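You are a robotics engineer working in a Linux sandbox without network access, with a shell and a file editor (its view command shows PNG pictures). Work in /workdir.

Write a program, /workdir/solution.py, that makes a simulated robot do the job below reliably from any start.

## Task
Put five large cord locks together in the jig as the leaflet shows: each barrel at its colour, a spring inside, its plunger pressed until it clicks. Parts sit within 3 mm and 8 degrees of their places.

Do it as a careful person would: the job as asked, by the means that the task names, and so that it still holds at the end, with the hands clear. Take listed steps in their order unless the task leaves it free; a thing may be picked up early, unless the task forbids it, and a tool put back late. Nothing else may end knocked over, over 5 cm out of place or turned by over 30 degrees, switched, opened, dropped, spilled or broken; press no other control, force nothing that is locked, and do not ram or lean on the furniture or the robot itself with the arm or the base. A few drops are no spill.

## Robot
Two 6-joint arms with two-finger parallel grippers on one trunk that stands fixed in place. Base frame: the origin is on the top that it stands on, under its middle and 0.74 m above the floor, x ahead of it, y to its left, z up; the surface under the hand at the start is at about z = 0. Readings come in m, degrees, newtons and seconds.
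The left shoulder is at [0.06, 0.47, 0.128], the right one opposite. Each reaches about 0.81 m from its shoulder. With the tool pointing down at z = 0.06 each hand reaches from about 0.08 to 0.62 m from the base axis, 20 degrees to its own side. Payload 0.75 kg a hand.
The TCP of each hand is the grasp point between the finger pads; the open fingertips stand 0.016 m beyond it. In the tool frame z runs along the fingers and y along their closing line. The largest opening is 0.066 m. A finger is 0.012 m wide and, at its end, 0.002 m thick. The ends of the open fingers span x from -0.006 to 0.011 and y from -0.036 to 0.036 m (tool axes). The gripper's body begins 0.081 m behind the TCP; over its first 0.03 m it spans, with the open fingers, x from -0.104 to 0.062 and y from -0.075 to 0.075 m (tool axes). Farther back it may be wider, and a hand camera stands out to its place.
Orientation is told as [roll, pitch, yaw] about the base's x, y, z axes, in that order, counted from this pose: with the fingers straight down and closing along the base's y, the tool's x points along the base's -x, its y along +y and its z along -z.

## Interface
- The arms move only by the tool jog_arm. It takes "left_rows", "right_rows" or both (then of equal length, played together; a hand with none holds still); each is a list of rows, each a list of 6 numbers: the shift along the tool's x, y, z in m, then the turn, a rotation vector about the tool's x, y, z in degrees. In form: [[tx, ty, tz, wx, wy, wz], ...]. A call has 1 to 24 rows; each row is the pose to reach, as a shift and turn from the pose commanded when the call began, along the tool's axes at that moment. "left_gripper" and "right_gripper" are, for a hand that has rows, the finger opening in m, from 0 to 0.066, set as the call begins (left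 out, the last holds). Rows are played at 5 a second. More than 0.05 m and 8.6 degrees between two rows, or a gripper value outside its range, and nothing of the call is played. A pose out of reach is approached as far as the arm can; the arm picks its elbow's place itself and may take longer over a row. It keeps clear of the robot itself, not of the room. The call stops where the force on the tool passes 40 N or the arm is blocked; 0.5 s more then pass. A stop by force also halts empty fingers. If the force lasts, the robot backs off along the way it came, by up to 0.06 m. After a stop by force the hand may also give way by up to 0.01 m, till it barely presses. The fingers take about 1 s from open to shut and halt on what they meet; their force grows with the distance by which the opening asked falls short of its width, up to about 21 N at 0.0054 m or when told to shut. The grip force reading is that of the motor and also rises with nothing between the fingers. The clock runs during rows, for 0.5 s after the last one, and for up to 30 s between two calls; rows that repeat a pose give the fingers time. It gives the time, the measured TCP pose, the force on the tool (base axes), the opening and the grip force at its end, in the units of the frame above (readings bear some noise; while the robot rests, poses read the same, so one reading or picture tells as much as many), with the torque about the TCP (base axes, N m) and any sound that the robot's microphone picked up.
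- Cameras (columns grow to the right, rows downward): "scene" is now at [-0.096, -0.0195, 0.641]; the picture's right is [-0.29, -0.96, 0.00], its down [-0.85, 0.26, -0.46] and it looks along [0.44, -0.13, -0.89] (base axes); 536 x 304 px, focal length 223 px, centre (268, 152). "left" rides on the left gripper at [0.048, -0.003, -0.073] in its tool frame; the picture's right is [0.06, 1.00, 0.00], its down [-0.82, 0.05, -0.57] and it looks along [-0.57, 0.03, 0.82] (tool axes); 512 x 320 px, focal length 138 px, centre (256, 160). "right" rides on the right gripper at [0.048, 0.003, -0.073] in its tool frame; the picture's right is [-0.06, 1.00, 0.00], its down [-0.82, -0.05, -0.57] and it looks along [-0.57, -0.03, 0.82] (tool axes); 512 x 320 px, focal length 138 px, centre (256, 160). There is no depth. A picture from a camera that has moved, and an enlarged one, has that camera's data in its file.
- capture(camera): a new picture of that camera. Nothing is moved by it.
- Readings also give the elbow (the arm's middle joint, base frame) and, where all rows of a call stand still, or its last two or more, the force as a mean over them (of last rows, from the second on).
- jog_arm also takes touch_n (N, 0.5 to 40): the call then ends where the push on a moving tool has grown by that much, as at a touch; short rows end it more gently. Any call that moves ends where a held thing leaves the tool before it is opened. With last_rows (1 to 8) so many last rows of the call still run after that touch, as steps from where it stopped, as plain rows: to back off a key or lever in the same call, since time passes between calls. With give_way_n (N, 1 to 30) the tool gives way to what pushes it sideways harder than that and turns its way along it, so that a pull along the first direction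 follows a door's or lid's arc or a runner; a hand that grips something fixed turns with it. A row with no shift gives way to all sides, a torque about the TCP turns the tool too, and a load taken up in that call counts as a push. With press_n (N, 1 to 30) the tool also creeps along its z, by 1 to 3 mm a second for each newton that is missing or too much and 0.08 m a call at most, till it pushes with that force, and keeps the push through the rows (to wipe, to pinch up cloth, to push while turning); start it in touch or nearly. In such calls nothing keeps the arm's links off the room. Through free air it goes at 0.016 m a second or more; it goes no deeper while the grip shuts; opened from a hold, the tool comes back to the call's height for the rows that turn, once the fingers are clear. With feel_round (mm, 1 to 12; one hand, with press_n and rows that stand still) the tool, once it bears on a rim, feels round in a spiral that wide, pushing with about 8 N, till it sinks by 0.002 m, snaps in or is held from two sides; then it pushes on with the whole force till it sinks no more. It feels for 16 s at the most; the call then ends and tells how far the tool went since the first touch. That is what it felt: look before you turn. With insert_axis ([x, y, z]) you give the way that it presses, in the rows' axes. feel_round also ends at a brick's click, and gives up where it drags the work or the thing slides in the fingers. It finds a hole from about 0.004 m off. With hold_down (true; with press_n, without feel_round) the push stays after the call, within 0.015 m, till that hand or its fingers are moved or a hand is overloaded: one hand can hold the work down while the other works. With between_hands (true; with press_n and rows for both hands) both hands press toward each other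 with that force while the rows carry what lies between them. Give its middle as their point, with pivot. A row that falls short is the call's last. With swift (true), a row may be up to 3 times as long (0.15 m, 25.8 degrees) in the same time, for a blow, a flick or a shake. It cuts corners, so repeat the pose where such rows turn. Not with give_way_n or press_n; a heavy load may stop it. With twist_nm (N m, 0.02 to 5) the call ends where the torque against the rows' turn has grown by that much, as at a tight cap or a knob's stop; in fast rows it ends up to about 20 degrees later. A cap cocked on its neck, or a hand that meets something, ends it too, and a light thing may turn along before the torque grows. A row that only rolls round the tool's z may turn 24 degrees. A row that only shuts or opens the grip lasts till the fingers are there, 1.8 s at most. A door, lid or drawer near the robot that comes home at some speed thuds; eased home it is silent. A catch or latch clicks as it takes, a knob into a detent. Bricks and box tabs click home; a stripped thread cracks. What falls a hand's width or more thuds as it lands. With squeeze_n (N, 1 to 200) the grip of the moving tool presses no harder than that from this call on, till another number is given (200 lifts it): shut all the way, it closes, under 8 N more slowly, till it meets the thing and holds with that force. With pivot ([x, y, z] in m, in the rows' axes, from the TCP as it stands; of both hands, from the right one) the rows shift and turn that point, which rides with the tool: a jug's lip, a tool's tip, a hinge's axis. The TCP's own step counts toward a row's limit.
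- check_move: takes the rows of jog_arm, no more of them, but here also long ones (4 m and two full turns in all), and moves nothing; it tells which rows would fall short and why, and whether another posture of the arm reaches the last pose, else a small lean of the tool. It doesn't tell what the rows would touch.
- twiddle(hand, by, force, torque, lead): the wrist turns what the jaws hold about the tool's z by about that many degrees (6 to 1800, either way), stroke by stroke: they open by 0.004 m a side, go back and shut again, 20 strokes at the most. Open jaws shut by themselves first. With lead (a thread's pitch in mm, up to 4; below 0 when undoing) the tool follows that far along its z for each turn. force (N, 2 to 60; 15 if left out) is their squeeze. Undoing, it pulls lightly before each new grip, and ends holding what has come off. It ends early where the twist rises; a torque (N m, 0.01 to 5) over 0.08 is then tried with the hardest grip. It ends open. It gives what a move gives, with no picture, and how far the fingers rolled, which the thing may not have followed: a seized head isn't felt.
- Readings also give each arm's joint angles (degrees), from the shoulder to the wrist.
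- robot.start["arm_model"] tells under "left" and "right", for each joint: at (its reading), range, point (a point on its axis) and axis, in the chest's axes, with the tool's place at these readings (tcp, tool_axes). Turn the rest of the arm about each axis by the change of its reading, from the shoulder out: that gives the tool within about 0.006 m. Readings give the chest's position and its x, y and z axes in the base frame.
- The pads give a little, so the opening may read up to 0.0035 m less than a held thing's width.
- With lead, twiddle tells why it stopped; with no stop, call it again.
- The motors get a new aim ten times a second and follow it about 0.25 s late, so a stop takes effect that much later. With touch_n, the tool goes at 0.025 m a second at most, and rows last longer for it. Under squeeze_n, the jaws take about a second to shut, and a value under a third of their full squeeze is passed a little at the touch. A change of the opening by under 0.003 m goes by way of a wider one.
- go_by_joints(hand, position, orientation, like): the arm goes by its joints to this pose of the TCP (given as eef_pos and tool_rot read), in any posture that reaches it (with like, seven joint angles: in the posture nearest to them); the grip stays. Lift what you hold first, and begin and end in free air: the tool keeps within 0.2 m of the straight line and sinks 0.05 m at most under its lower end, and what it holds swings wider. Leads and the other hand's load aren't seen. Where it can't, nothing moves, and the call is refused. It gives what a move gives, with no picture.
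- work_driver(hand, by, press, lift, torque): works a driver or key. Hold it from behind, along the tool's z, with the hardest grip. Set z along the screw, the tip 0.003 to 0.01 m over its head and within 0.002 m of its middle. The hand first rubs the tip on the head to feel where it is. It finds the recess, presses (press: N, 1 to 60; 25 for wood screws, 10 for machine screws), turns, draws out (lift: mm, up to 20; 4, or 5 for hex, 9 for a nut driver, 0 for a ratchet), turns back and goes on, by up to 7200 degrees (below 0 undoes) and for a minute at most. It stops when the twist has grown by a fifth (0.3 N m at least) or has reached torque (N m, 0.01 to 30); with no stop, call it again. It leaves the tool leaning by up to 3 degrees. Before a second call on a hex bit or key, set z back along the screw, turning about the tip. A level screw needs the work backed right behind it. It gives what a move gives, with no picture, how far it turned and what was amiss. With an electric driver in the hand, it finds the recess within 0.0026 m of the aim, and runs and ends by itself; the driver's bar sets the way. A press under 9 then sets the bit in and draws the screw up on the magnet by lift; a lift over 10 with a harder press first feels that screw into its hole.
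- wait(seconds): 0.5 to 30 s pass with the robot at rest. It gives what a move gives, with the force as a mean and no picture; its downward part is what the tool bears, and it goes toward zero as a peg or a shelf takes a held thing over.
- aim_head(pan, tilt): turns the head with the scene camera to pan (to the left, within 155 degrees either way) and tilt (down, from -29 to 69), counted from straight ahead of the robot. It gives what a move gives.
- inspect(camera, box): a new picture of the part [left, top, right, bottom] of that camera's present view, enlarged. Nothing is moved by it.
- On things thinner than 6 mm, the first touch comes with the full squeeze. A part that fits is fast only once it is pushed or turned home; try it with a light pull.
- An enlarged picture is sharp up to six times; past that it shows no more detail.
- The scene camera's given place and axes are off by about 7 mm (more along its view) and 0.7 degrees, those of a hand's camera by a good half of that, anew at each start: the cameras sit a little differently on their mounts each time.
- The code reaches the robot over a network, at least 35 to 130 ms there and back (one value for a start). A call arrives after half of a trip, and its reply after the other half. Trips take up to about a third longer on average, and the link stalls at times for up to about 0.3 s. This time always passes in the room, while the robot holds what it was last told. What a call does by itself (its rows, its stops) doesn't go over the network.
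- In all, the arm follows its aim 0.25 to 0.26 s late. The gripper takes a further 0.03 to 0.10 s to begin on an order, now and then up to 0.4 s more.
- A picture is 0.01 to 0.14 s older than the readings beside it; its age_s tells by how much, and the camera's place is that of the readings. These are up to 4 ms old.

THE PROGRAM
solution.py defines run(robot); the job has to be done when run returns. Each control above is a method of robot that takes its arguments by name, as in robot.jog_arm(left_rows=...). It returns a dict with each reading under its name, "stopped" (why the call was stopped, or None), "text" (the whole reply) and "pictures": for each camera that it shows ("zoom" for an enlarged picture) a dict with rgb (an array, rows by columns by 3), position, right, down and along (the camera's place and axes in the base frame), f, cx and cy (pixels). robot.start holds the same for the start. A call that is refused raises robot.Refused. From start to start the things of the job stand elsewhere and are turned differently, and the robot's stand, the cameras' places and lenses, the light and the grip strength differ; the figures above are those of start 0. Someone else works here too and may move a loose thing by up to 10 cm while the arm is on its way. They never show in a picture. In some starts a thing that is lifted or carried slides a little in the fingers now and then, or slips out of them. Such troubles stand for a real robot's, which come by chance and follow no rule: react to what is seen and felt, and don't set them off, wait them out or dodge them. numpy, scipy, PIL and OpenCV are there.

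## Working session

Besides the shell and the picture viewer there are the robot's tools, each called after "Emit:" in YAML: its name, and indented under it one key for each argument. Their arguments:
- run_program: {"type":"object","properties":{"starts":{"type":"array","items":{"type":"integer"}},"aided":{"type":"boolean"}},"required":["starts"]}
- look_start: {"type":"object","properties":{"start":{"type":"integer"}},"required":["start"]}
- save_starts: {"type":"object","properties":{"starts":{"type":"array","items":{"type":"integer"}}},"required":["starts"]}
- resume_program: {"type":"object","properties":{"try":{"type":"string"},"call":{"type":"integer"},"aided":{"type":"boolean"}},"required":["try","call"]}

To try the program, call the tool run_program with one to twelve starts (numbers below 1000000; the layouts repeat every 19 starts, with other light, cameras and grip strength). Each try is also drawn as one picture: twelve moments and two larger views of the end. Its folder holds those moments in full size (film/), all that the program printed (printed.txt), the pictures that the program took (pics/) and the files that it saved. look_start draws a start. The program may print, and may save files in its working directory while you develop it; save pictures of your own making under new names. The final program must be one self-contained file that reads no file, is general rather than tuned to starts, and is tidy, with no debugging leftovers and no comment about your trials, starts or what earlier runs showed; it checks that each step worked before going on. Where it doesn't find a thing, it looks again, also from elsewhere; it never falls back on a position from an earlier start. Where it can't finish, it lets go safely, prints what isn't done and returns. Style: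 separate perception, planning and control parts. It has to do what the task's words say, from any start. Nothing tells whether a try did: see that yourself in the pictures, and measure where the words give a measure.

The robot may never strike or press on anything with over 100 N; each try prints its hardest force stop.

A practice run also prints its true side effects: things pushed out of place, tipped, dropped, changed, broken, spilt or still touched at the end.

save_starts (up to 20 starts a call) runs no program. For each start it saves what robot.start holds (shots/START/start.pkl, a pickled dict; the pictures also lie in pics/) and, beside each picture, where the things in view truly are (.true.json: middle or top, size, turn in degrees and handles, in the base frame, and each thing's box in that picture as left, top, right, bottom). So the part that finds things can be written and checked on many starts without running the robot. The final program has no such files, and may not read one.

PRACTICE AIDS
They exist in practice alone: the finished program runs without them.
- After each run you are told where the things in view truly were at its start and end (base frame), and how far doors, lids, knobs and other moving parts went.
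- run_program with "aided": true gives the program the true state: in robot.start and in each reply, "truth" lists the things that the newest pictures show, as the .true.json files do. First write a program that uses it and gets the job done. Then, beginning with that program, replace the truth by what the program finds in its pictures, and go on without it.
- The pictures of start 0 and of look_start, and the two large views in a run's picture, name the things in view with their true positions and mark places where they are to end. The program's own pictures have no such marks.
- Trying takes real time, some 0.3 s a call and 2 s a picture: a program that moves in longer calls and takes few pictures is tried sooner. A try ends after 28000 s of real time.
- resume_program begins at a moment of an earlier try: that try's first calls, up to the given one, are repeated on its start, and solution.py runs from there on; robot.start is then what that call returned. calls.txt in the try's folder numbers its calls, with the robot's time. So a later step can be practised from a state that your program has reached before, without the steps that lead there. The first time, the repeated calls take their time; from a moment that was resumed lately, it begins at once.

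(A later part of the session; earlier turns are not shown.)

Emit:
run_program:
  starts: [3,6,7,8,9,10,11,12,13,14,15,16]
  aided: true

```text
start 3: the program ran to its end; ended at 1005 s after 590 calls; force stops 0; side effects: none; picture: runs/019_start3/film.png
truly, at the start (base frame, m): jig base middle [0.34, 0.055, 0.019], turned -90.0 degrees; nest plate middle [0.138, 0.077, 0.007], turned 94.0 degrees; red lock barrel middle [0.51, 0.356, 0.016], turned 133.0 degrees; large coil spring middle [0.453, 0.187, 0.008], turned 41.0 degrees; yellow lock barrel middle [0.204, 0.191, 0.016], turned 0.0 degrees; large coil spring middle [0.414, 0.252, 0.008], turned 175.0 degrees; green lock barrel middle [0.275, 0.327, 0.016], turned -10.0 degrees; large coil spring middle [0.465, 0.133, 0.008], turned 175.0 degrees; blue lock barrel middle [0.455, 0.363, 0.016], turned 98.0 degrees; large coil spring middle [0.429, 0.035, 0.008], turned 148.0 degrees; white lock barrel middle [0.27, 0.189, 0.016], turned 55.0 degrees; large coil spring middle [0.445, -0.046, 0.008], turned -50.0 degrees; red lock plunger middle [0.434, -0.144, 0.016], turned -104.0 degrees; yellow lock plunger middle [0.327, -0.112, 0.016], turned 30.0 degrees; green lock plunger middle [0.24, -0.052, 0.016], turned -140.0 degrees; blue lock plunger middle [0.277, -0.284, 0.016], turned 96.0 degrees
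truly, at the end (base frame, m): jig base middle [0.34, 0.055, 0.019], turned -90.0 degrees; nest plate middle [0.338, 0.055, 0.025], turned -90.0 degrees; large coil spring middle [0.34, 0.091, 0.028], turned -92.0 degrees; yellow lock barrel middle [0.34, 0.091, 0.034], turned 90.0 degrees; large coil spring middle [0.34, 0.127, 0.028], turned 92.0 degrees; green lock barrel middle [0.34, 0.054, 0.034], turned -90.0 degrees; large coil spring middle [0.34, 0.055, 0.028], turned -121.0 degrees; blue lock barrel middle [0.341, 0.019, 0.034], turned -91.0 degrees; large coil spring middle [0.34, 0.019, 0.028], turned 146.0 degrees; white lock barrel middle [0.34, -0.018, 0.034], turned -90.0 degrees; large coil spring middle [0.34, -0.017, 0.028], turned 0.0 degrees; red lock plunger middle [0.34, 0.127, 0.051], turned -91.0 degrees; yellow lock plunger middle [0.34, 0.091, 0.051], turned -90.0 degrees; green lock plunger middle [0.34, 0.054, 0.051], turned -90.0 degrees; blue lock plunger middle [0.341, 0.019, 0.051], turned -91.0 degrees; white lock plunger middle [0.34, -0.018, 0.051], turned -90.0 degrees

start 6: the program ran to its end; ended at 1126 s after 637 calls; force stops 1, the hardest at 40 N; side effects: none; picture: runs/019_start6/film.png
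truly, at the start (base frame, m): jig base middle [0.34, -0.045, 0.019], turned -90.0 degrees; nest plate middle [0.101, -0.119, 0.007], turned 96.0 degrees; red lock barrel middle [0.418, 0.268, 0.016], turned -61.0 degrees; yellow lock barrel middle [0.279, 0.185, 0.016], turned 86.0 degrees; green lock barrel middle [0.219, 0.249, 0.016], turned -95.0 degrees; large coil spring middle [0.423, -0.008, 0.008], turned 11.0 degrees; blue lock barrel middle [0.469, 0.164, 0.016], turned 71.0 degrees; white lock barrel middle [0.266, 0.128, 0.016], turned -172.0 degrees; red lock plunger middle [0.428, -0.26, 0.016], turned 20.0 degrees; yellow lock plunger middle [0.446, -0.208, 0.016], turned 17.0 degrees; green lock plunger middle [0.313, -0.217, 0.016], turned -6.0 degrees; blue lock plunger middle [0.172, -0.299, 0.016], turned -37.0 degrees; white lock plunger middle [0.253, -0.292, 0.016], turned -85.0 degrees; leaflet middle [0.609, -0.045, 0.133], turned -90.0 degrees
truly, at the end (base frame, m): jig base middle [0.349, -0.048, 0.019], turned -80.0 degrees; nest plate middle [0.347, -0.048, 0.025], turned -80.0 degrees; red lock barrel middle [0.337, 0.024, 0.034], turned 100.0 degrees; yellow lock barrel middle [0.344, -0.012, 0.034], turned -80.0 degrees; green lock barrel middle [0.35, -0.047, 0.034], turned 98.0 degrees; large coil spring middle [0.344, -0.012, 0.028], turned 42.0 degrees; blue lock barrel middle [0.356, -0.083, 0.034], turned 99.0 degrees; white lock barrel middle [0.362, -0.118, 0.034], turned 100.0 degrees; red lock plunger middle [0.337, 0.024, 0.051], turned 100.0 degrees; yellow lock plunger middle [0.344, -0.012, 0.051], turned 100.0 degrees; green lock plunger middle [0.35, -0.047, 0.051], turned 99.0 degrees; blue lock plunger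 middle [0.356, -0.083, 0.051], turned 99.0 degrees; white lock plunger middle [0.362, -0.118, 0.051], turned 100.0 degrees; idler gear middle [0.33, -0.565, 0.005], turned -90.0 degrees; large gear middle [0.27, -0.65, 0.018], turned -90.0 degrees; spindle gear middle [0.375, -0.65, 0.038], turned -90.0 degrees
Again: stopped in row 5 (right hand): the force on the tool passed its limit at 40 N (the readings are from af
Again: the spring for the blue lock isn't where it was.

start 7: the program ran to its end; ended at 83 s after 41 calls; force stops 0; side effects: none; picture: runs/019_start7/film.png
truly, at the start (base frame, m): jig base middle [0.34, 0.155, 0.019], turned -90.0 degrees; nest plate middle [0.093, 0.182, 0.007], turned -84.0 degrees; red lock barrel middle [0.287, 0.455, 0.016], turned -99.0 degrees; yellow lock barrel middle [0.268, 0.307, 0.016], turned -168.0 degrees; green lock barrel middle [0.202, 0.293, 0.016], turned -46.0 degrees; large coil spring middle [0.451, 0.188, 0.008], turned 132.0 degrees; blue lock barrel middle [0.382, 0.419, 0.016], turned -63.0 degrees; white lock barrel middle [0.294, 0.364, 0.016], turned -107.0 degrees; large coil spring middle [0.41, 0.05, 0.008], turned 163.0 degrees; red lock plunger middle [0.454, 0.004, 0.016], turned -164.0 degrees; yellow lock plunger middle [0.288, -0.175, 0.016], turned -14.0 degrees; green lock plunger middle [0.146, -0.014, 0.016], turned 152.0 degrees; blue lock plunger middle [0.291, -0.007, 0.016], turned 18.0 degrees; white lock plunger middle [0.333, -0.082, 0.016], turned -109.0 degrees; leaflet middle [0.609, 0.155, 0.133], turned -90.0 degrees; idler gear middle [0.33, -0.365, 0.005], turned -90.0 degrees
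truly, at the end (base frame, m): jig base middle [0.34, 0.155, 0.019], turned -90.0 degrees; nest plate middle [0.093, 0.182, 0.007], turned -84.0 degrees; red lock barrel middle [0.287, 0.455, 0.016], turned -99.0 degrees; large coil spring middle [0.446, 0.254, 0.008], turned 56.0 degrees; yellow lock barrel middle [0.268, 0.307, 0.016], turned -168.0 degrees; large coil spring middle [0.414, 0.245, 0.008], turned 112.0 degrees; green lock barrel middle [0.202, 0.293, 0.016], turned -46.0 degrees; large coil spring middle [0.451, 0.188, 0.008], turned 132.0 degrees; blue lock barrel middle [0.382, 0.419, 0.016], turned -63.0 degrees; large coil spring middle [0.48, 0.236, 0.008], turned 148.0 degrees; white lock barrel middle [0.294, 0.364, 0.016], turned -107.0 degrees; large coil spring middle [0.41, 0.05, 0.008], turned 163.0 degrees; red lock plunger middle [0.454, 0.004, 0.016], turned -164.0 degrees; yellow lock plunger middle [0.288, -0.175, 0.016], turned -14.0 degrees; blue lock plunger middle [0.291, -0.007, 0.016], turned 18.0 degrees; white lock plunger middle [0.333, -0.082, 0.016], turned -109.0 degrees
on.py", line 1118, in play
    raise Trouble(self.reply["stopped"] or f"the {self.side} arm fell short")
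<run_

start 8: the program ran to its end; ended at 389 s after 222 calls; force stops 0; side effects: none; picture: runs/019_start8/film.png
truly, at the start (base frame, m): jig base middle [0.29, -0.045, 0.019], turned -90.0 degrees; nest plate middle [0.121, -0.04, 0.007], turned -72.0 degrees; red lock barrel middle [0.309, 0.355, 0.016], turned -52.0 degrees; large coil spring middle [0.384, 0.083, 0.008], turned 13.0 degrees; yellow lock barrel middle [0.242, 0.247, 0.016], turned -160.0 degrees; large coil spring middle [0.377, 0.027, 0.008], turned 41.0 degrees; green lock barrel middle [0.106, 0.204, 0.016], turned 82.0 degrees; large coil spring middle [0.387, -0.117, 0.008], turned -75.0 degrees; blue lock barrel middle [0.411, 0.184, 0.016], turned -114.0 degrees; large coil spring middle [0.356, -0.011, 0.008], turned -159.0 degrees; white lock barrel middle [0.339, 0.184, 0.016], turned 149.0 degrees; large coil spring middle [0.372, -0.15, 0.008], turned 129.0 degrees; red lock plunger middle [0.343, -0.203, 0.016], turned -179.0 degrees; yellow lock plunger middle [0.127, -0.203, 0.016], turned -174.0 degrees; green lock plunger middle [0.214, -0.156, 0.016], turned 32.0 degrees; blue lock plunger middle [0.17, -0.241, 0.016], turned -89.0 degrees
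truly, at the end (base frame, m): jig base middle [0.29, -0.045, 0.019], turned -90.0 degrees; nest plate middle [0.288, -0.045, 0.025], turned -90.0 degrees; red lock barrel middle [0.29, 0.027, 0.034], turned -90.0 degrees; large coil spring middle [0.384, 0.083, 0.008], turned 13.0 degrees; yellow lock barrel middle [0.29, -0.009, 0.034], turned -90.0 degrees; large coil spring middle [0.377, 0.027, 0.008], turned 41.0 degrees; green lock barrel middle [0.29, -0.045, 0.034], turned -90.0 degrees; large coil spring middle [0.387, -0.117, 0.008], turned -75.0 degrees; blue lock barrel middle [0.29, -0.081, 0.034], turned 90.0 degrees; large coil spring middle [0.356, -0.011, 0.008], turned -159.0 degrees; white lock barrel middle [0.339, 0.184, 0.016], turned 149.0 degrees; large coil spring middle [0.372, -0.15, 0.008], turned 129.0 degrees; red lock plunger middle [0.343, -0.203, 0.016], turned -179.0 degrees; yellow lock plunger middle [0.127, -0.203, 0.016], turned -174.0 degrees; green lock plunger middle [0.214, -0.156, 0.016], turned 32.0 degrees; blue lock plunger middle [0.17, -0.241, 0.016], turned -89.0 degrees
Again: the left arm can't reach that far.
on.py", line 1092, in joints_for
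    raise Trouble(f"the {self.side} arm can't reach that far")
<run_path>.Tro

start 9: the program ran to its end; ended at 970 s after 575 calls; force stops 0; side effects: none; picture: runs/019_start9/film.png
truly, at the start (base frame, m): jig base middle [0.29, 0.105, 0.019], turned -90.0 degrees; nest plate middle [0.139, 0.122, 0.007], turned 62.0 degrees; red lock barrel middle [0.254, 0.374, 0.016], turned -4.0 degrees; large coil spring middle [0.307, 0.283, 0.008], turned -147.0 degrees; yellow lock barrel middle [0.182, 0.38, 0.016], turned -58.0 degrees; large coil spring middle [0.374, 0.181, 0.008], turned 10.0 degrees; green lock barrel middle [0.12, 0.292, 0.016], turned 140.0 degrees; large coil spring middle [0.367, 0.081, 0.008], turned 128.0 degrees; blue lock barrel middle [0.416, 0.326, 0.016], turned -75.0 degrees; white lock barrel middle [0.396, 0.22, 0.016], turned -83.0 degrees; large coil spring middle [0.379, -0.001, 0.008], turned 19.0 degrees; red lock plunger middle [0.397, -0.116, 0.016], turned -52.0 degrees; yellow lock plunger middle [0.415, -0.184, 0.016], turned -114.0 degrees; green lock plunger middle [0.29, -0.057, 0.016], turned 20.0 degrees; blue lock plunger middle [0.195, -0.055, 0.016], turned 14.0 degrees; white lock plunger middle [0.276, -0.152, 0.016], turned -177.0 degrees
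truly, at the end (base frame, m): jig base middle [0.29, 0.105, 0.019], turned -90.0 degrees; nest plate middle [0.288, 0.105, 0.025], turned -90.0 degrees; red lock barrel middle [0.291, 0.177, 0.034], turned -90.0 degrees; yellow lock barrel middle [0.291, 0.141, 0.034], turned -90.0 degrees; large coil spring middle [0.291, 0.068, 0.028], turned -10.0 degrees; blue lock barrel middle [0.291, 0.069, 0.034], turned 90.0 degrees; white lock barrel middle [0.29, 0.033, 0.034], turned 90.0 degrees; large coil spring middle [0.291, 0.033, 0.028], turned 89.0 degrees; red lock plunger middle [0.291, 0.177, 0.051], turned 90.0 degrees; yellow lock plunger middle [0.291, 0.141, 0.051], turned -90.0 degrees; green lock plunger middle [0.29, 0.105, 0.051], turned -90.0 degrees; blue lock plunger middle [0.291, 0.069, 0.051], turned 90.0 degrees; white lock plunger middle [0.29, 0.033, 0.051], turned 89.0 degrees; large gear middle [0.22, -0.5, 0.018], turned -90.0 degrees; spindle gear middle [0.325, -0.5, 0.038], turned -90.0 degrees; idler gear middle [0.28, -0.415, 0.005], turned -90.0 degrees

start 10: the program ran to its end; ended at 1035 s after 583 calls; force stops 0; side effects: none; picture: runs/019_start10/film.png
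truly, at the start (base frame, m): jig base middle [0.33, 0.053, 0.019], turned 83.0 degrees; nest plate middle [0.169, -0.004, 0.007], turned 51.0 degrees; red lock barrel middle [0.306, 0.349, 0.016], turned -103.0 degrees; large coil spring middle [0.475, 0.221, 0.008], turned 112.0 degrees; yellow lock barrel middle [0.208, 0.181, 0.016], turned 121.0 degrees; large coil spring middle [0.412, 0.004, 0.008], turned 164.0 degrees; green lock barrel middle [0.134, 0.195, 0.016], turned 105.0 degrees; large coil spring middle [0.435, 0.036, 0.008], turned 55.0 degrees; blue lock barrel middle [0.442, 0.162, 0.016], turned 23.0 degrees; large coil spring middle [0.453, 0.005, 0.008], turned -8.0 degrees; white lock barrel middle [0.355, 0.213, 0.016], turned -153.0 degrees; red lock plunger middle [0.46, -0.045, 0.016], turned -167.0 degrees; yellow lock plunger middle [0.398, -0.251, 0.016], turned -57.0 degrees; green lock plunger middle [0.307, -0.174, 0.016], turned -32.0 degrees; blue lock plunger middle [0.191, -0.24, 0.016], turned -134.0 degrees; white lock plunger middle [0.371, -0.15, 0.016], turned 130.0 degrees
truly, at the end (base frame, m): jig base middle [0.33, 0.053, 0.019], turned 83.0 degrees; nest plate middle [0.333, 0.053, 0.025], turned 83.0 degrees; red lock barrel middle [0.322, -0.018, 0.034], turned 83.0 degrees; large coil spring middle [0.339, 0.126, 0.028], turned -40.0 degrees; yellow lock barrel middle [0.326, 0.018, 0.034], turned -97.0 degrees; large coil spring middle [0.322, -0.018, 0.028], turned -127.0 degrees; green lock barrel middle [0.33, 0.053, 0.034], turned -97.0 degrees; large coil spring middle [0.335, 0.089, 0.028], turned 43.0 degrees; blue lock barrel middle [0.335, 0.089, 0.034], turned -97.0 degrees; large coil spring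 middle [0.326, 0.017, 0.028], turned -39.0 degrees; white lock barrel middle [0.339, 0.125, 0.034], turned -97.0 degrees; red lock plunger middle [0.322, -0.018, 0.051], turned -96.0 degrees; yellow lock plunger middle [0.326, 0.018, 0.051], turned -97.0 degrees; green lock plunger middle [0.33, 0.053, 0.051], turned 82.0 degrees; blue lock plunger middle [0.335, 0.089, 0.051], turned 83.0 degrees; white lock plunger middle [0.339, 0.125, 0.051], turned 83.0 degrees
Again: the nest plate isn't where it was.

start 11: the program ran to its end; ended at 940 s after 542 calls; force stops 0; side effects: none; picture: runs/019_start11/film.png
truly, at the start (base frame, m): jig base middle [0.34, 0.055, 0.019], turned -90.0 degrees; nest plate middle [0.191, 0.016, 0.007], turned -56.0 degrees; red lock barrel middle [0.318, 0.224, 0.016], turned -2.0 degrees; large coil spring middle [0.423, 0.217, 0.008], turned 162.0 degrees; yellow lock barrel middle [0.183, 0.181, 0.016], turned 61.0 degrees; large coil spring middle [0.406, 0.127, 0.008], turned 122.0 degrees; green lock barrel middle [0.209, 0.346, 0.016], turned 33.0 degrees; blue lock barrel middle [0.369, 0.324, 0.016], turned -118.0 degrees; white lock barrel middle [0.238, 0.275, 0.016], turned -148.0 degrees; large coil spring middle [0.418, 0.075, 0.008], turned -11.0 degrees; red lock plunger middle [0.472, -0.21, 0.016], turned 157.0 degrees; yellow lock plunger middle [0.363, -0.244, 0.016], turned -82.0 degrees; green lock plunger middle [0.313, -0.188, 0.016], turned -103.0 degrees; blue lock plunger middle [0.19, -0.163, 0.016], turned 131.0 degrees; white lock plunger middle [0.328, -0.116, 0.016], turned -106.0 degrees; leaflet middle [0.598, 0.082, 0.133], turned -91.0 degrees
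truly, at the end (base frame, m): jig base middle [0.34, 0.055, 0.019], turned -90.0 degrees; nest plate middle [0.338, 0.055, 0.025], turned -90.0 degrees; red lock barrel middle [0.34, 0.127, 0.034], turned 90.0 degrees; yellow lock barrel middle [0.34, 0.092, 0.034], turned -91.0 degrees; large coil spring middle [0.341, 0.092, 0.028], turned 27.0 degrees; green lock barrel middle [0.34, 0.056, 0.034], turned -90.0 degrees; blue lock barrel middle [0.34, 0.019, 0.034], turned 90.0 degrees; white lock barrel middle [0.341, -0.016, 0.034], turned -91.0 degrees; large coil spring middle [0.34, 0.019, 0.028], turned -80.0 degrees; red lock plunger middle [0.34, 0.127, 0.051], turned -90.0 degrees; yellow lock plunger middle [0.34, 0.092, 0.051], turned 89.0 degrees; green lock plunger middle [0.34, 0.056, 0.051], turned 89.0 degrees; blue lock plunger middle [0.34, 0.019, 0.051], turned -90.0 degrees; white lock plunger middle [0.341, -0.016, 0.051], turned 89.0 degrees; large gear middle [0.27, -0.55, 0.018], turned -90.0 degrees; idler gear middle [0.33, -0.465, 0.005], turned -90.0 degrees

start 12: the program ran to its end; ended at 147 s after 83 calls; force stops 1, the hardest at 40 N; side effects: none; picture: runs/019_start12/film.png
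truly, at the start (base frame, m): jig base middle [0.34, 0.255, 0.019], turned -90.0 degrees; nest plate middle [0.122, 0.173, 0.007], turned -128.0 degrees; red lock barrel middle [0.326, 0.515, 0.016], turned -66.0 degrees; yellow lock barrel middle [0.194, 0.343, 0.016], turned -72.0 degrees; green lock barrel middle [0.239, 0.481, 0.016], turned -30.0 degrees; blue lock barrel middle [0.425, 0.428, 0.016], turned 80.0 degrees; white lock barrel middle [0.32, 0.423, 0.016], turned -32.0 degrees; red lock plunger middle [0.396, 0.012, 0.016], turned -52.0 degrees; yellow lock plunger middle [0.306, 0.039, 0.016], turned -34.0 degrees; green lock plunger middle [0.262, 0.214, 0.016], turned 142.0 degrees; blue lock plunger middle [0.145, -0.039, 0.016], turned 179.0 degrees; white lock plunger middle [0.245, 0.145, 0.016], turned 146.0 degrees; spindle gear middle [0.375, -0.35, 0.038], turned -90.0 degrees; thumb nut middle [0.45, -0.34, 0.008], turned -90.0 degrees; leaflet middle [0.609, -0.565, 0.133], turned -90.0 degrees; large gear middle [0.27, -0.35, 0.018], turned -90.0 degrees
truly, at the end (base frame, m): jig base middle [0.34, 0.255, 0.019], turned -90.0 degrees; nest plate middle [0.337, 0.255, 0.025], turned -90.0 degrees; red lock barrel middle [0.326, 0.515, 0.016], turned -66.0 degrees; yellow lock barrel middle [0.194, 0.343, 0.016], turned -72.0 degrees; green lock barrel middle [0.239, 0.481, 0.016], turned -30.0 degrees; blue lock barrel middle [0.425, 0.428, 0.016], turned 80.0 degrees; white lock barrel middle [0.32, 0.423, 0.016], turned -32.0 degrees; red lock plunger middle [0.396, 0.012, 0.016], turned -52.0 degrees; yellow lock plunger middle [0.306, 0.039, 0.016], turned -34.0 degrees; green lock plunger middle [0.262, 0.214, 0.016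], turned 142.0 degrees; blue lock plunger middle [0.145, -0.039, 0.016], turned 179.0 degrees; white lock plunger middle [0.245, 0.145, 0.016], turned 146.0 degrees; gear bridge middle [0.235, -0.553, 0.005], turned -88.0 degrees; large gear middle [0.27, -0.35, 0.018], turned -90.0 degrees; spindle gear middle [0.375, -0.35, 0.038], turned -90.0 degrees; idler gear middle [0.33, -0.265, 0.005], turned -90.0 degrees
Again: stopped in row 1 (left hand): the force on the tool passed its limit at 40 N (the readings are from aft
ine 1008, in see_load
    raise Trouble(f"the {arm.load} doesn't show in the fingers")
<run_path>.Trouble: the

start 13: the program ran to its end; ended at 972 s after 597 calls; force stops 0; side effects: none; picture: runs/019_start13/film.png
truly, at the start (base frame, m): jig base middle [0.34, 0.055, 0.019], turned -90.0 degrees; nest plate middle [0.211, 0.049, 0.007], turned -87.0 degrees; red lock barrel middle [0.282, 0.313, 0.016], turned -100.0 degrees; large coil spring middle [0.453, 0.143, 0.008], turned -66.0 degrees; yellow lock barrel middle [0.172, 0.21, 0.016], turned -119.0 degrees; large coil spring middle [0.352, 0.206, 0.008], turned -26.0 degrees; green lock barrel middle [0.073, 0.161, 0.016], turned 101.0 degrees; large coil spring middle [0.411, 0.116, 0.008], turned -139.0 degrees; blue lock barrel middle [0.403, 0.247, 0.016], turned -102.0 degrees; white lock barrel middle [0.307, 0.265, 0.016], turned 3.0 degrees; red lock plunger middle [0.405, -0.133, 0.016], turned -51.0 degrees; yellow lock plunger middle [0.301, -0.183, 0.016], turned 10.0 degrees; green lock plunger middle [0.127, -0.024, 0.016], turned 74.0 degrees; blue lock plunger middle [0.103, -0.116, 0.016], turned -46.0 degrees; white lock plunger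 middle [0.295, -0.115, 0.016], turned 35.0 degrees; leaflet middle [0.611, 0.096, 0.133], turned -91.0 degrees
truly, at the end (base frame, m): jig base middle [0.34, 0.055, 0.019], turned -90.0 degrees; nest plate middle [0.338, 0.055, 0.025], turned -90.0 degrees; red lock barrel middle [0.341, 0.127, 0.034], turned -89.0 degrees; large coil spring middle [0.34, 0.092, 0.028], turned 132.0 degrees; yellow lock barrel middle [0.341, 0.092, 0.034], turned -90.0 degrees; large coil spring middle [0.341, 0.127, 0.028], turned -148.0 degrees; green lock barrel middle [0.34, 0.055, 0.034], turned 91.0 degrees; large coil spring middle [0.341, 0.055, 0.028], turned 118.0 degrees; blue lock barrel middle [0.341, 0.019, 0.034], turned 90.0 degrees; white lock barrel middle [0.341, -0.016, 0.034], turned 90.0 degrees; red lock plunger middle [0.341, 0.127, 0.051], turned 91.0 degrees; yellow lock plunger middle [0.341, 0.092, 0.051], turned -91.0 degrees; green lock plunger middle [0.34, 0.055, 0.051], turned 90.0 degrees; blue lock plunger middle [0.341, 0.019, 0.051], turned -90.0 degrees; white lock plunger middle [0.341, -0.016, 0.051], turned -90.0 degrees; large gear middle [0.27, -0.55, 0.018], turned -90.0 degrees
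Again: the red barrel isn't where it was.

start 14: the program ran to its end; ended at 895 s after 559 calls; force stops 0; side effects: none; picture: runs/019_start14/film.png
truly, at the start (base frame, m): jig base middle [0.267, 0.048, 0.019], turned -94.0 degrees; nest plate middle [0.174, 0.055, 0.007], turned -91.0 degrees; red lock barrel middle [0.24, 0.364, 0.016], turned 134.0 degrees; large coil spring middle [0.413, 0.228, 0.008], turned 155.0 degrees; yellow lock barrel middle [0.323, 0.231, 0.016], turned 6.0 degrees; large coil spring middle [0.365, 0.058, 0.008], turned -160.0 degrees; green lock barrel middle [0.011, 0.172, 0.016], turned -152.0 degrees; large coil spring middle [0.436, -0.016, 0.008], turned -173.0 degrees; blue lock barrel middle [0.403, 0.101, 0.016], turned -134.0 degrees; large coil spring middle [0.386, -0.061, 0.008], turned 112.0 degrees; white lock barrel middle [0.368, 0.267, 0.016], turned 2.0 degrees; large coil spring middle [0.278, -0.135, 0.008], turned 179.0 degrees; red lock plunger middle [0.413, -0.144, 0.016], turned -109.0 degrees; yellow lock plunger middle [0.286, -0.234, 0.016], turned -61.0 degrees; green lock plunger middle [0.333, -0.126, 0.016], turned 170.0 degrees; blue lock plunger middle [0.238, -0.212, 0.016], turned 75.0 degrees
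truly, at the end (base frame, m): jig base middle [0.267, 0.048, 0.019], turned -94.0 degrees; nest plate middle [0.265, 0.048, 0.025], turned -94.0 degrees; red lock barrel middle [0.272, 0.12, 0.034], turned 86.0 degrees; large coil spring middle [0.272, 0.12, 0.028], turned -100.0 degrees; yellow lock barrel middle [0.27, 0.084, 0.034], turned -94.0 degrees; blue lock barrel middle [0.265, 0.011, 0.034], turned -95.0 degrees; large coil spring middle [0.265, 0.011, 0.028], turned -51.0 degrees; white lock barrel middle [0.263, -0.023, 0.034], turned -94.0 degrees; large coil spring middle [0.263, -0.024, 0.028], turned 86.0 degrees; red lock plunger middle [0.272, 0.12, 0.051], turned -94.0 degrees; yellow lock plunger middle [0.27, 0.084, 0.051], turned 86.0 degrees; green lock plunger middle [0.268, 0.048, 0.051], turned 84.0 degrees; blue lock plunger middle [0.265, 0.011, 0.051], turned -94.0 degrees; white lock plunger middle [0.263, -0.023, 0.051], turned 86.0 degrees; idler gear middle [0.28, -0.465, 0.005], turned -90.0 degrees; large gear middle [0.22, -0.55, 0.018], turned -90.0 degrees
Again: the blue barrel isn't where it was.

start 15: the program ran to its end; ended at 1151 s after 685 calls; force stops 0; side effects: none; picture: runs/019_start15/film.png
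truly, at the start (base frame, m): jig base middle [0.29, 0.005, 0.019], turned -90.0 degrees; nest plate middle [0.164, -0.014, 0.007], turned 107.0 degrees; red lock barrel middle [0.244, 0.204, 0.016], turned 86.0 degrees; large coil spring middle [0.41, 0.13, 0.008], turned 107.0 degrees; yellow lock barrel middle [0.209, 0.135, 0.016], turned 10.0 degrees; large coil spring middle [0.35, 0.192, 0.008], turned 65.0 degrees; green lock barrel middle [0.074, 0.259, 0.016], turned -92.0 degrees; large coil spring middle [0.397, 0.025, 0.008], turned 43.0 degrees; blue lock barrel middle [0.362, 0.253, 0.016], turned -3.0 degrees; large coil spring middle [0.358, -0.048, 0.008], turned -170.0 degrees; white lock barrel middle [0.391, 0.073, 0.016], turned 115.0 degrees; large coil spring middle [0.404, -0.072, 0.008], turned 3.0 degrees; red lock plunger middle [0.387, -0.227, 0.016], turned -100.0 degrees; yellow lock plunger middle [0.338, -0.265, 0.016], turned 24.0 degrees; green lock plunger middle [0.212, -0.174, 0.016], turned 67.0 degrees; blue lock plunger middle [0.21, -0.253, 0.016], turned -98.0 degrees
truly, at the end (base frame, m): jig base middle [0.29, 0.005, 0.019], turned -90.0 degrees; nest plate middle [0.288, 0.005, 0.025], turned -90.0 degrees; red lock barrel middle [0.291, 0.078, 0.034], turned -89.0 degrees; yellow lock barrel middle [0.291, 0.042, 0.034], turned -90.0 degrees; green lock barrel middle [0.291, 0.006, 0.034], turned 90.0 degrees; blue lock barrel middle [0.291, -0.03, 0.034], turned -90.0 degrees; large coil spring middle [0.291, -0.03, 0.028], turned 116.0 degrees; white lock barrel middle [0.291, -0.066, 0.034], turned 90.0 degrees; large coil spring middle [0.29, -0.066, 0.028], turned -151.0 degrees; red lock plunger middle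 [0.291, 0.078, 0.051], turned 91.0 degrees; yellow lock plunger middle [0.291, 0.042, 0.051], turned -88.0 degrees; green lock plunger middle [0.291, 0.006, 0.051], turned -90.0 degrees; blue lock plunger middle [0.291, -0.03, 0.051], turned 90.0 degrees; white lock plunger middle [0.291, -0.066, 0.051], turned -90.0 degrees; idler gear middle [0.28, -0.515, 0.005], turned -90.0 degrees; large gear middle [0.22, -0.6, 0.018], turned -90.0 degrees
Again: the blue barrel isn't where it was.

start 16: the program ran to its end; ended at 1056 s after 601 calls; force stops 0; side effects: none; picture: runs/019_start16/film.png
truly, at the start (base frame, m): jig base middle [0.34, -0.045, 0.019], turned -90.0 degrees; nest plate middle [0.114, -0.081, 0.007], turned 88.0 degrees; red lock barrel middle [0.493, 0.268, 0.016], turned 180.0 degrees; yellow lock barrel middle [0.21, 0.177, 0.016], turned 130.0 degrees; green lock barrel middle [0.383, 0.298, 0.016], turned -3.0 degrees; blue lock barrel middle [0.389, 0.184, 0.016], turned -69.0 degrees; large coil spring middle [0.422, -0.156, 0.008], turned 161.0 degrees; white lock barrel middle [0.409, 0.097, 0.016], turned -135.0 degrees; red lock plunger middle [0.442, -0.235, 0.016], turned 23.0 degrees; yellow lock plunger middle [0.345, -0.345, 0.016], turned -149.0 degrees; green lock plunger middle [0.203, -0.068, 0.016], turned -99.0 degrees; blue lock plunger middle [0.356, -0.289, 0.016], turned -31.0 degrees; white lock plunger middle [0.383, -0.204, 0.016], turned 136.0 degrees; leaflet middle [0.609, -0.052, 0.133], turned -91.0 degrees
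truly, at the end (base frame, m): jig base middle [0.339, -0.044, 0.019], turned -90.0 degrees; nest plate middle [0.337, -0.044, 0.025], turned -90.0 degrees; red lock barrel middle [0.34, 0.028, 0.034], turned 90.0 degrees; yellow lock barrel middle [0.34, -0.007, 0.034], turned -90.0 degrees; green lock barrel middle [0.34, -0.043, 0.034], turned -90.0 degrees; blue lock barrel middle [0.339, -0.08, 0.034], turned 92.0 degrees; large coil spring middle [0.339, -0.115, 0.028], turned 89.0 degrees; white lock barrel middle [0.34, -0.115, 0.034], turned 89.0 degrees; red lock plunger middle [0.34, 0.028, 0.051], turned 90.0 degrees; yellow lock plunger middle [0.34, -0.007, 0.051], turned 89.0 degrees; green lock plunger middle [0.34, -0.043, 0.051], turned 90.0 degrees; blue lock plunger middle [0.339, -0.081, 0.056], turned 92.0 degrees; white lock plunger middle [0.34, -0.115, 0.051], turned -91.0 degrees; idler gear middle [0.33, -0.565, 0.005], turned -90.0 degrees; large gear middle [0.27, -0.65, 0.018], turned -90.0 degrees; spindle gear middle [0.375, -0.65, 0.038], turned -90.0 degrees
```

```bash
cd /workdir; python3 dev/sum.py 019 | grep -v "raise\|^$\|run_path\|on.py" | cut -c1-170
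```

```text
019_start3 590 minq fing:0.98@20 base:0.65@41 nest:0.71@44 jig:0.6@271 barr:0.73@162 spri:0.64@344 plun:0.68@554
    [('snap', 5)] [] Fmax 18
    398 red plunger right cost 3.2 lean 30
019_start6 637 minq fing:0.95@20 base:0.71@23 nest:0.66@34 jig:0.58@337 barr:0.67@195 spri:0.02@412 plun:0.7@600
    [('snap', 5)] [] Fmax 30
    80 WIGGLE 0.003 [-0.1 -0.7 -4.3] F [1.3 2.2 4.5]
    81 WIGGLE 0.005 [ 0.9 0.1 -3.4] F [ 7.6 11.5 4.8]
    83 WIGGLE 0.003 [-0.1 -0. -0.1] F [ 0.2 -0.2 7.1]
    84 WIGGLE 0.005 [0.1 0.1 0.1] F [ 2.2 5.6 11.8]
    87 Again: stopped in row 5 (right hand): the force on the tool passed its limit at 40 N
    412 Again: the spring for the blue lock isn't where it was.
019_start7 41 minq fing:0.92@37 base:0.52@40 nest:0.74@33
    [] [] Fmax 8
    41 n play
019_start8 222 minq fing:0.97@20 base:0.63@41 nest:0.65@43 jig:0.65@213 barr:0.7@104
    [] [] Fmax 21
    82 WIGGLE 0.003 [-0.3 -0.7 -7.1] F [1. 1.4 0. ]
    180 WIGGLE 0.003 [-0.2 0.5 -3.8] F [ 2.7 -4.4 3.4]
    215 WIGGLE 0.003 [ -1.7 -0.2 -15.1] F [ 0.5 -1.8 -3.3]
    220 WIGGLE 0.003 [-0.5 -0.2 -6.2] F [ 5.2 -10.7 -0.6]
    222 Again: the left arm can't reach that far.
    222 n joints_for
019_start9 575 minq fing:0.95@38 base:0.58@70 nest:0.62@28 jig:0.62@199 barr:0.65@220 spri:0.47@255 plun:0.65@540
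    [('snap', 5)] [] Fmax 16
    378 red plunger right cost 4.0 lean 0 relay
019_start10 583 minq fing:0.97@20 base:0.54@40 nest:0.13@61 jig:0.66@508 barr:0.7@253 spri:0.58@310 plun:0.69@461
    [('snap', 5)] [] Fmax 16
    61 Again: the nest plate isn't where it was.
019_start11 542 minq fing:0.96@37 base:0.67@40 nest:0.64@33 jig:0.6@228 barr:0.68@94 spri:0.65@370 plun:0.67@408
    [('snap', 5)] [] Fmax 18
    232 WIGGLE 0.003 [ 0.2 -0.5 -0.1] F [ 1.7 -4.2 1.6]
    233 WIGGLE 0.005 [ 0.4 0.3 -2.4] F [ 4.7 -8.7 4.2]
019_start12 83 minq fing:0.92@39 base:0.6@42 nest:0.19@83
    [] [] Fmax 33
    78 Again: stopped in row 1 (left hand): the force on the tool passed its limit at 40 N 
    83 d
    83 ine 1008, in see_load
019_start13 597 minq fing:0.98@20 base:0.64@40 nest:0.73@62 jig:0.62@259 barr:0.09@94 spri:0.73@403 plun:0.68@428
    [('snap', 5)] [] Fmax 17
    94 Again: the red barrel isn't where it was.
    255 WIGGLE 0.003 [-0.3 -0.5 -4.5] F [ 1.6 -3.7 1.9]
019_start14 559 minq fing:0.94@37 base:0.61@40 nest:0.65@44 jig:0.58@543 barr:0.05@180 spri:0.67@342 plun:0.63@522
    [('snap', 5)] [] Fmax 14
    180 Again: the blue barrel isn't where it was.
019_start15 685 minq fing:0.91@38 base:0.54@41 nest:0.61@43 jig:0.57@639 barr:0.02@221 spri:0.59@319 plun:0.49@651
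    [('snap', 5)] [] Fmax 16
    221 Again: the blue barrel isn't where it was.
019_start16 601 minq fing:0.95@20 base:0.63@69 nest:0.6@34 jig:0.56@226 barr:0.52@108 spri:0.57@288 plun:0.59@566
    [('snap', 4)] [] Fmax 26
    112 WIGGLE 0.003 [ 0. -0.2 -0.5] F [ 2.8 -6. 12.4]
    113 WIGGLE 0.005 [-0.3 0.4 -9.3] F [ 5.4 -10. 4.1]
    218 WIGGLE 0.003 [ -0.4 1.1 -10.8] F [ 7.4 -12.4 5.1]
    268 WIGGLE 0.003 [ 0.1 -0.9 -0.4] F [ 8.9 -15.4 7. ]
    269 WIGGLE 0.005 [-0. -2. -1.7] F [ 4.9 -9.4 2.8]
    271 WIGGLE 0.003 [-0.3 3.6 -6.8] F [ 8.4 -17.7 3.3]
    272 WIGGLE 0.005 [-0.4 1.8 -3.1] F [ 8.3 -15.9 6.4]
    554 SEATED blue plunger False False
```

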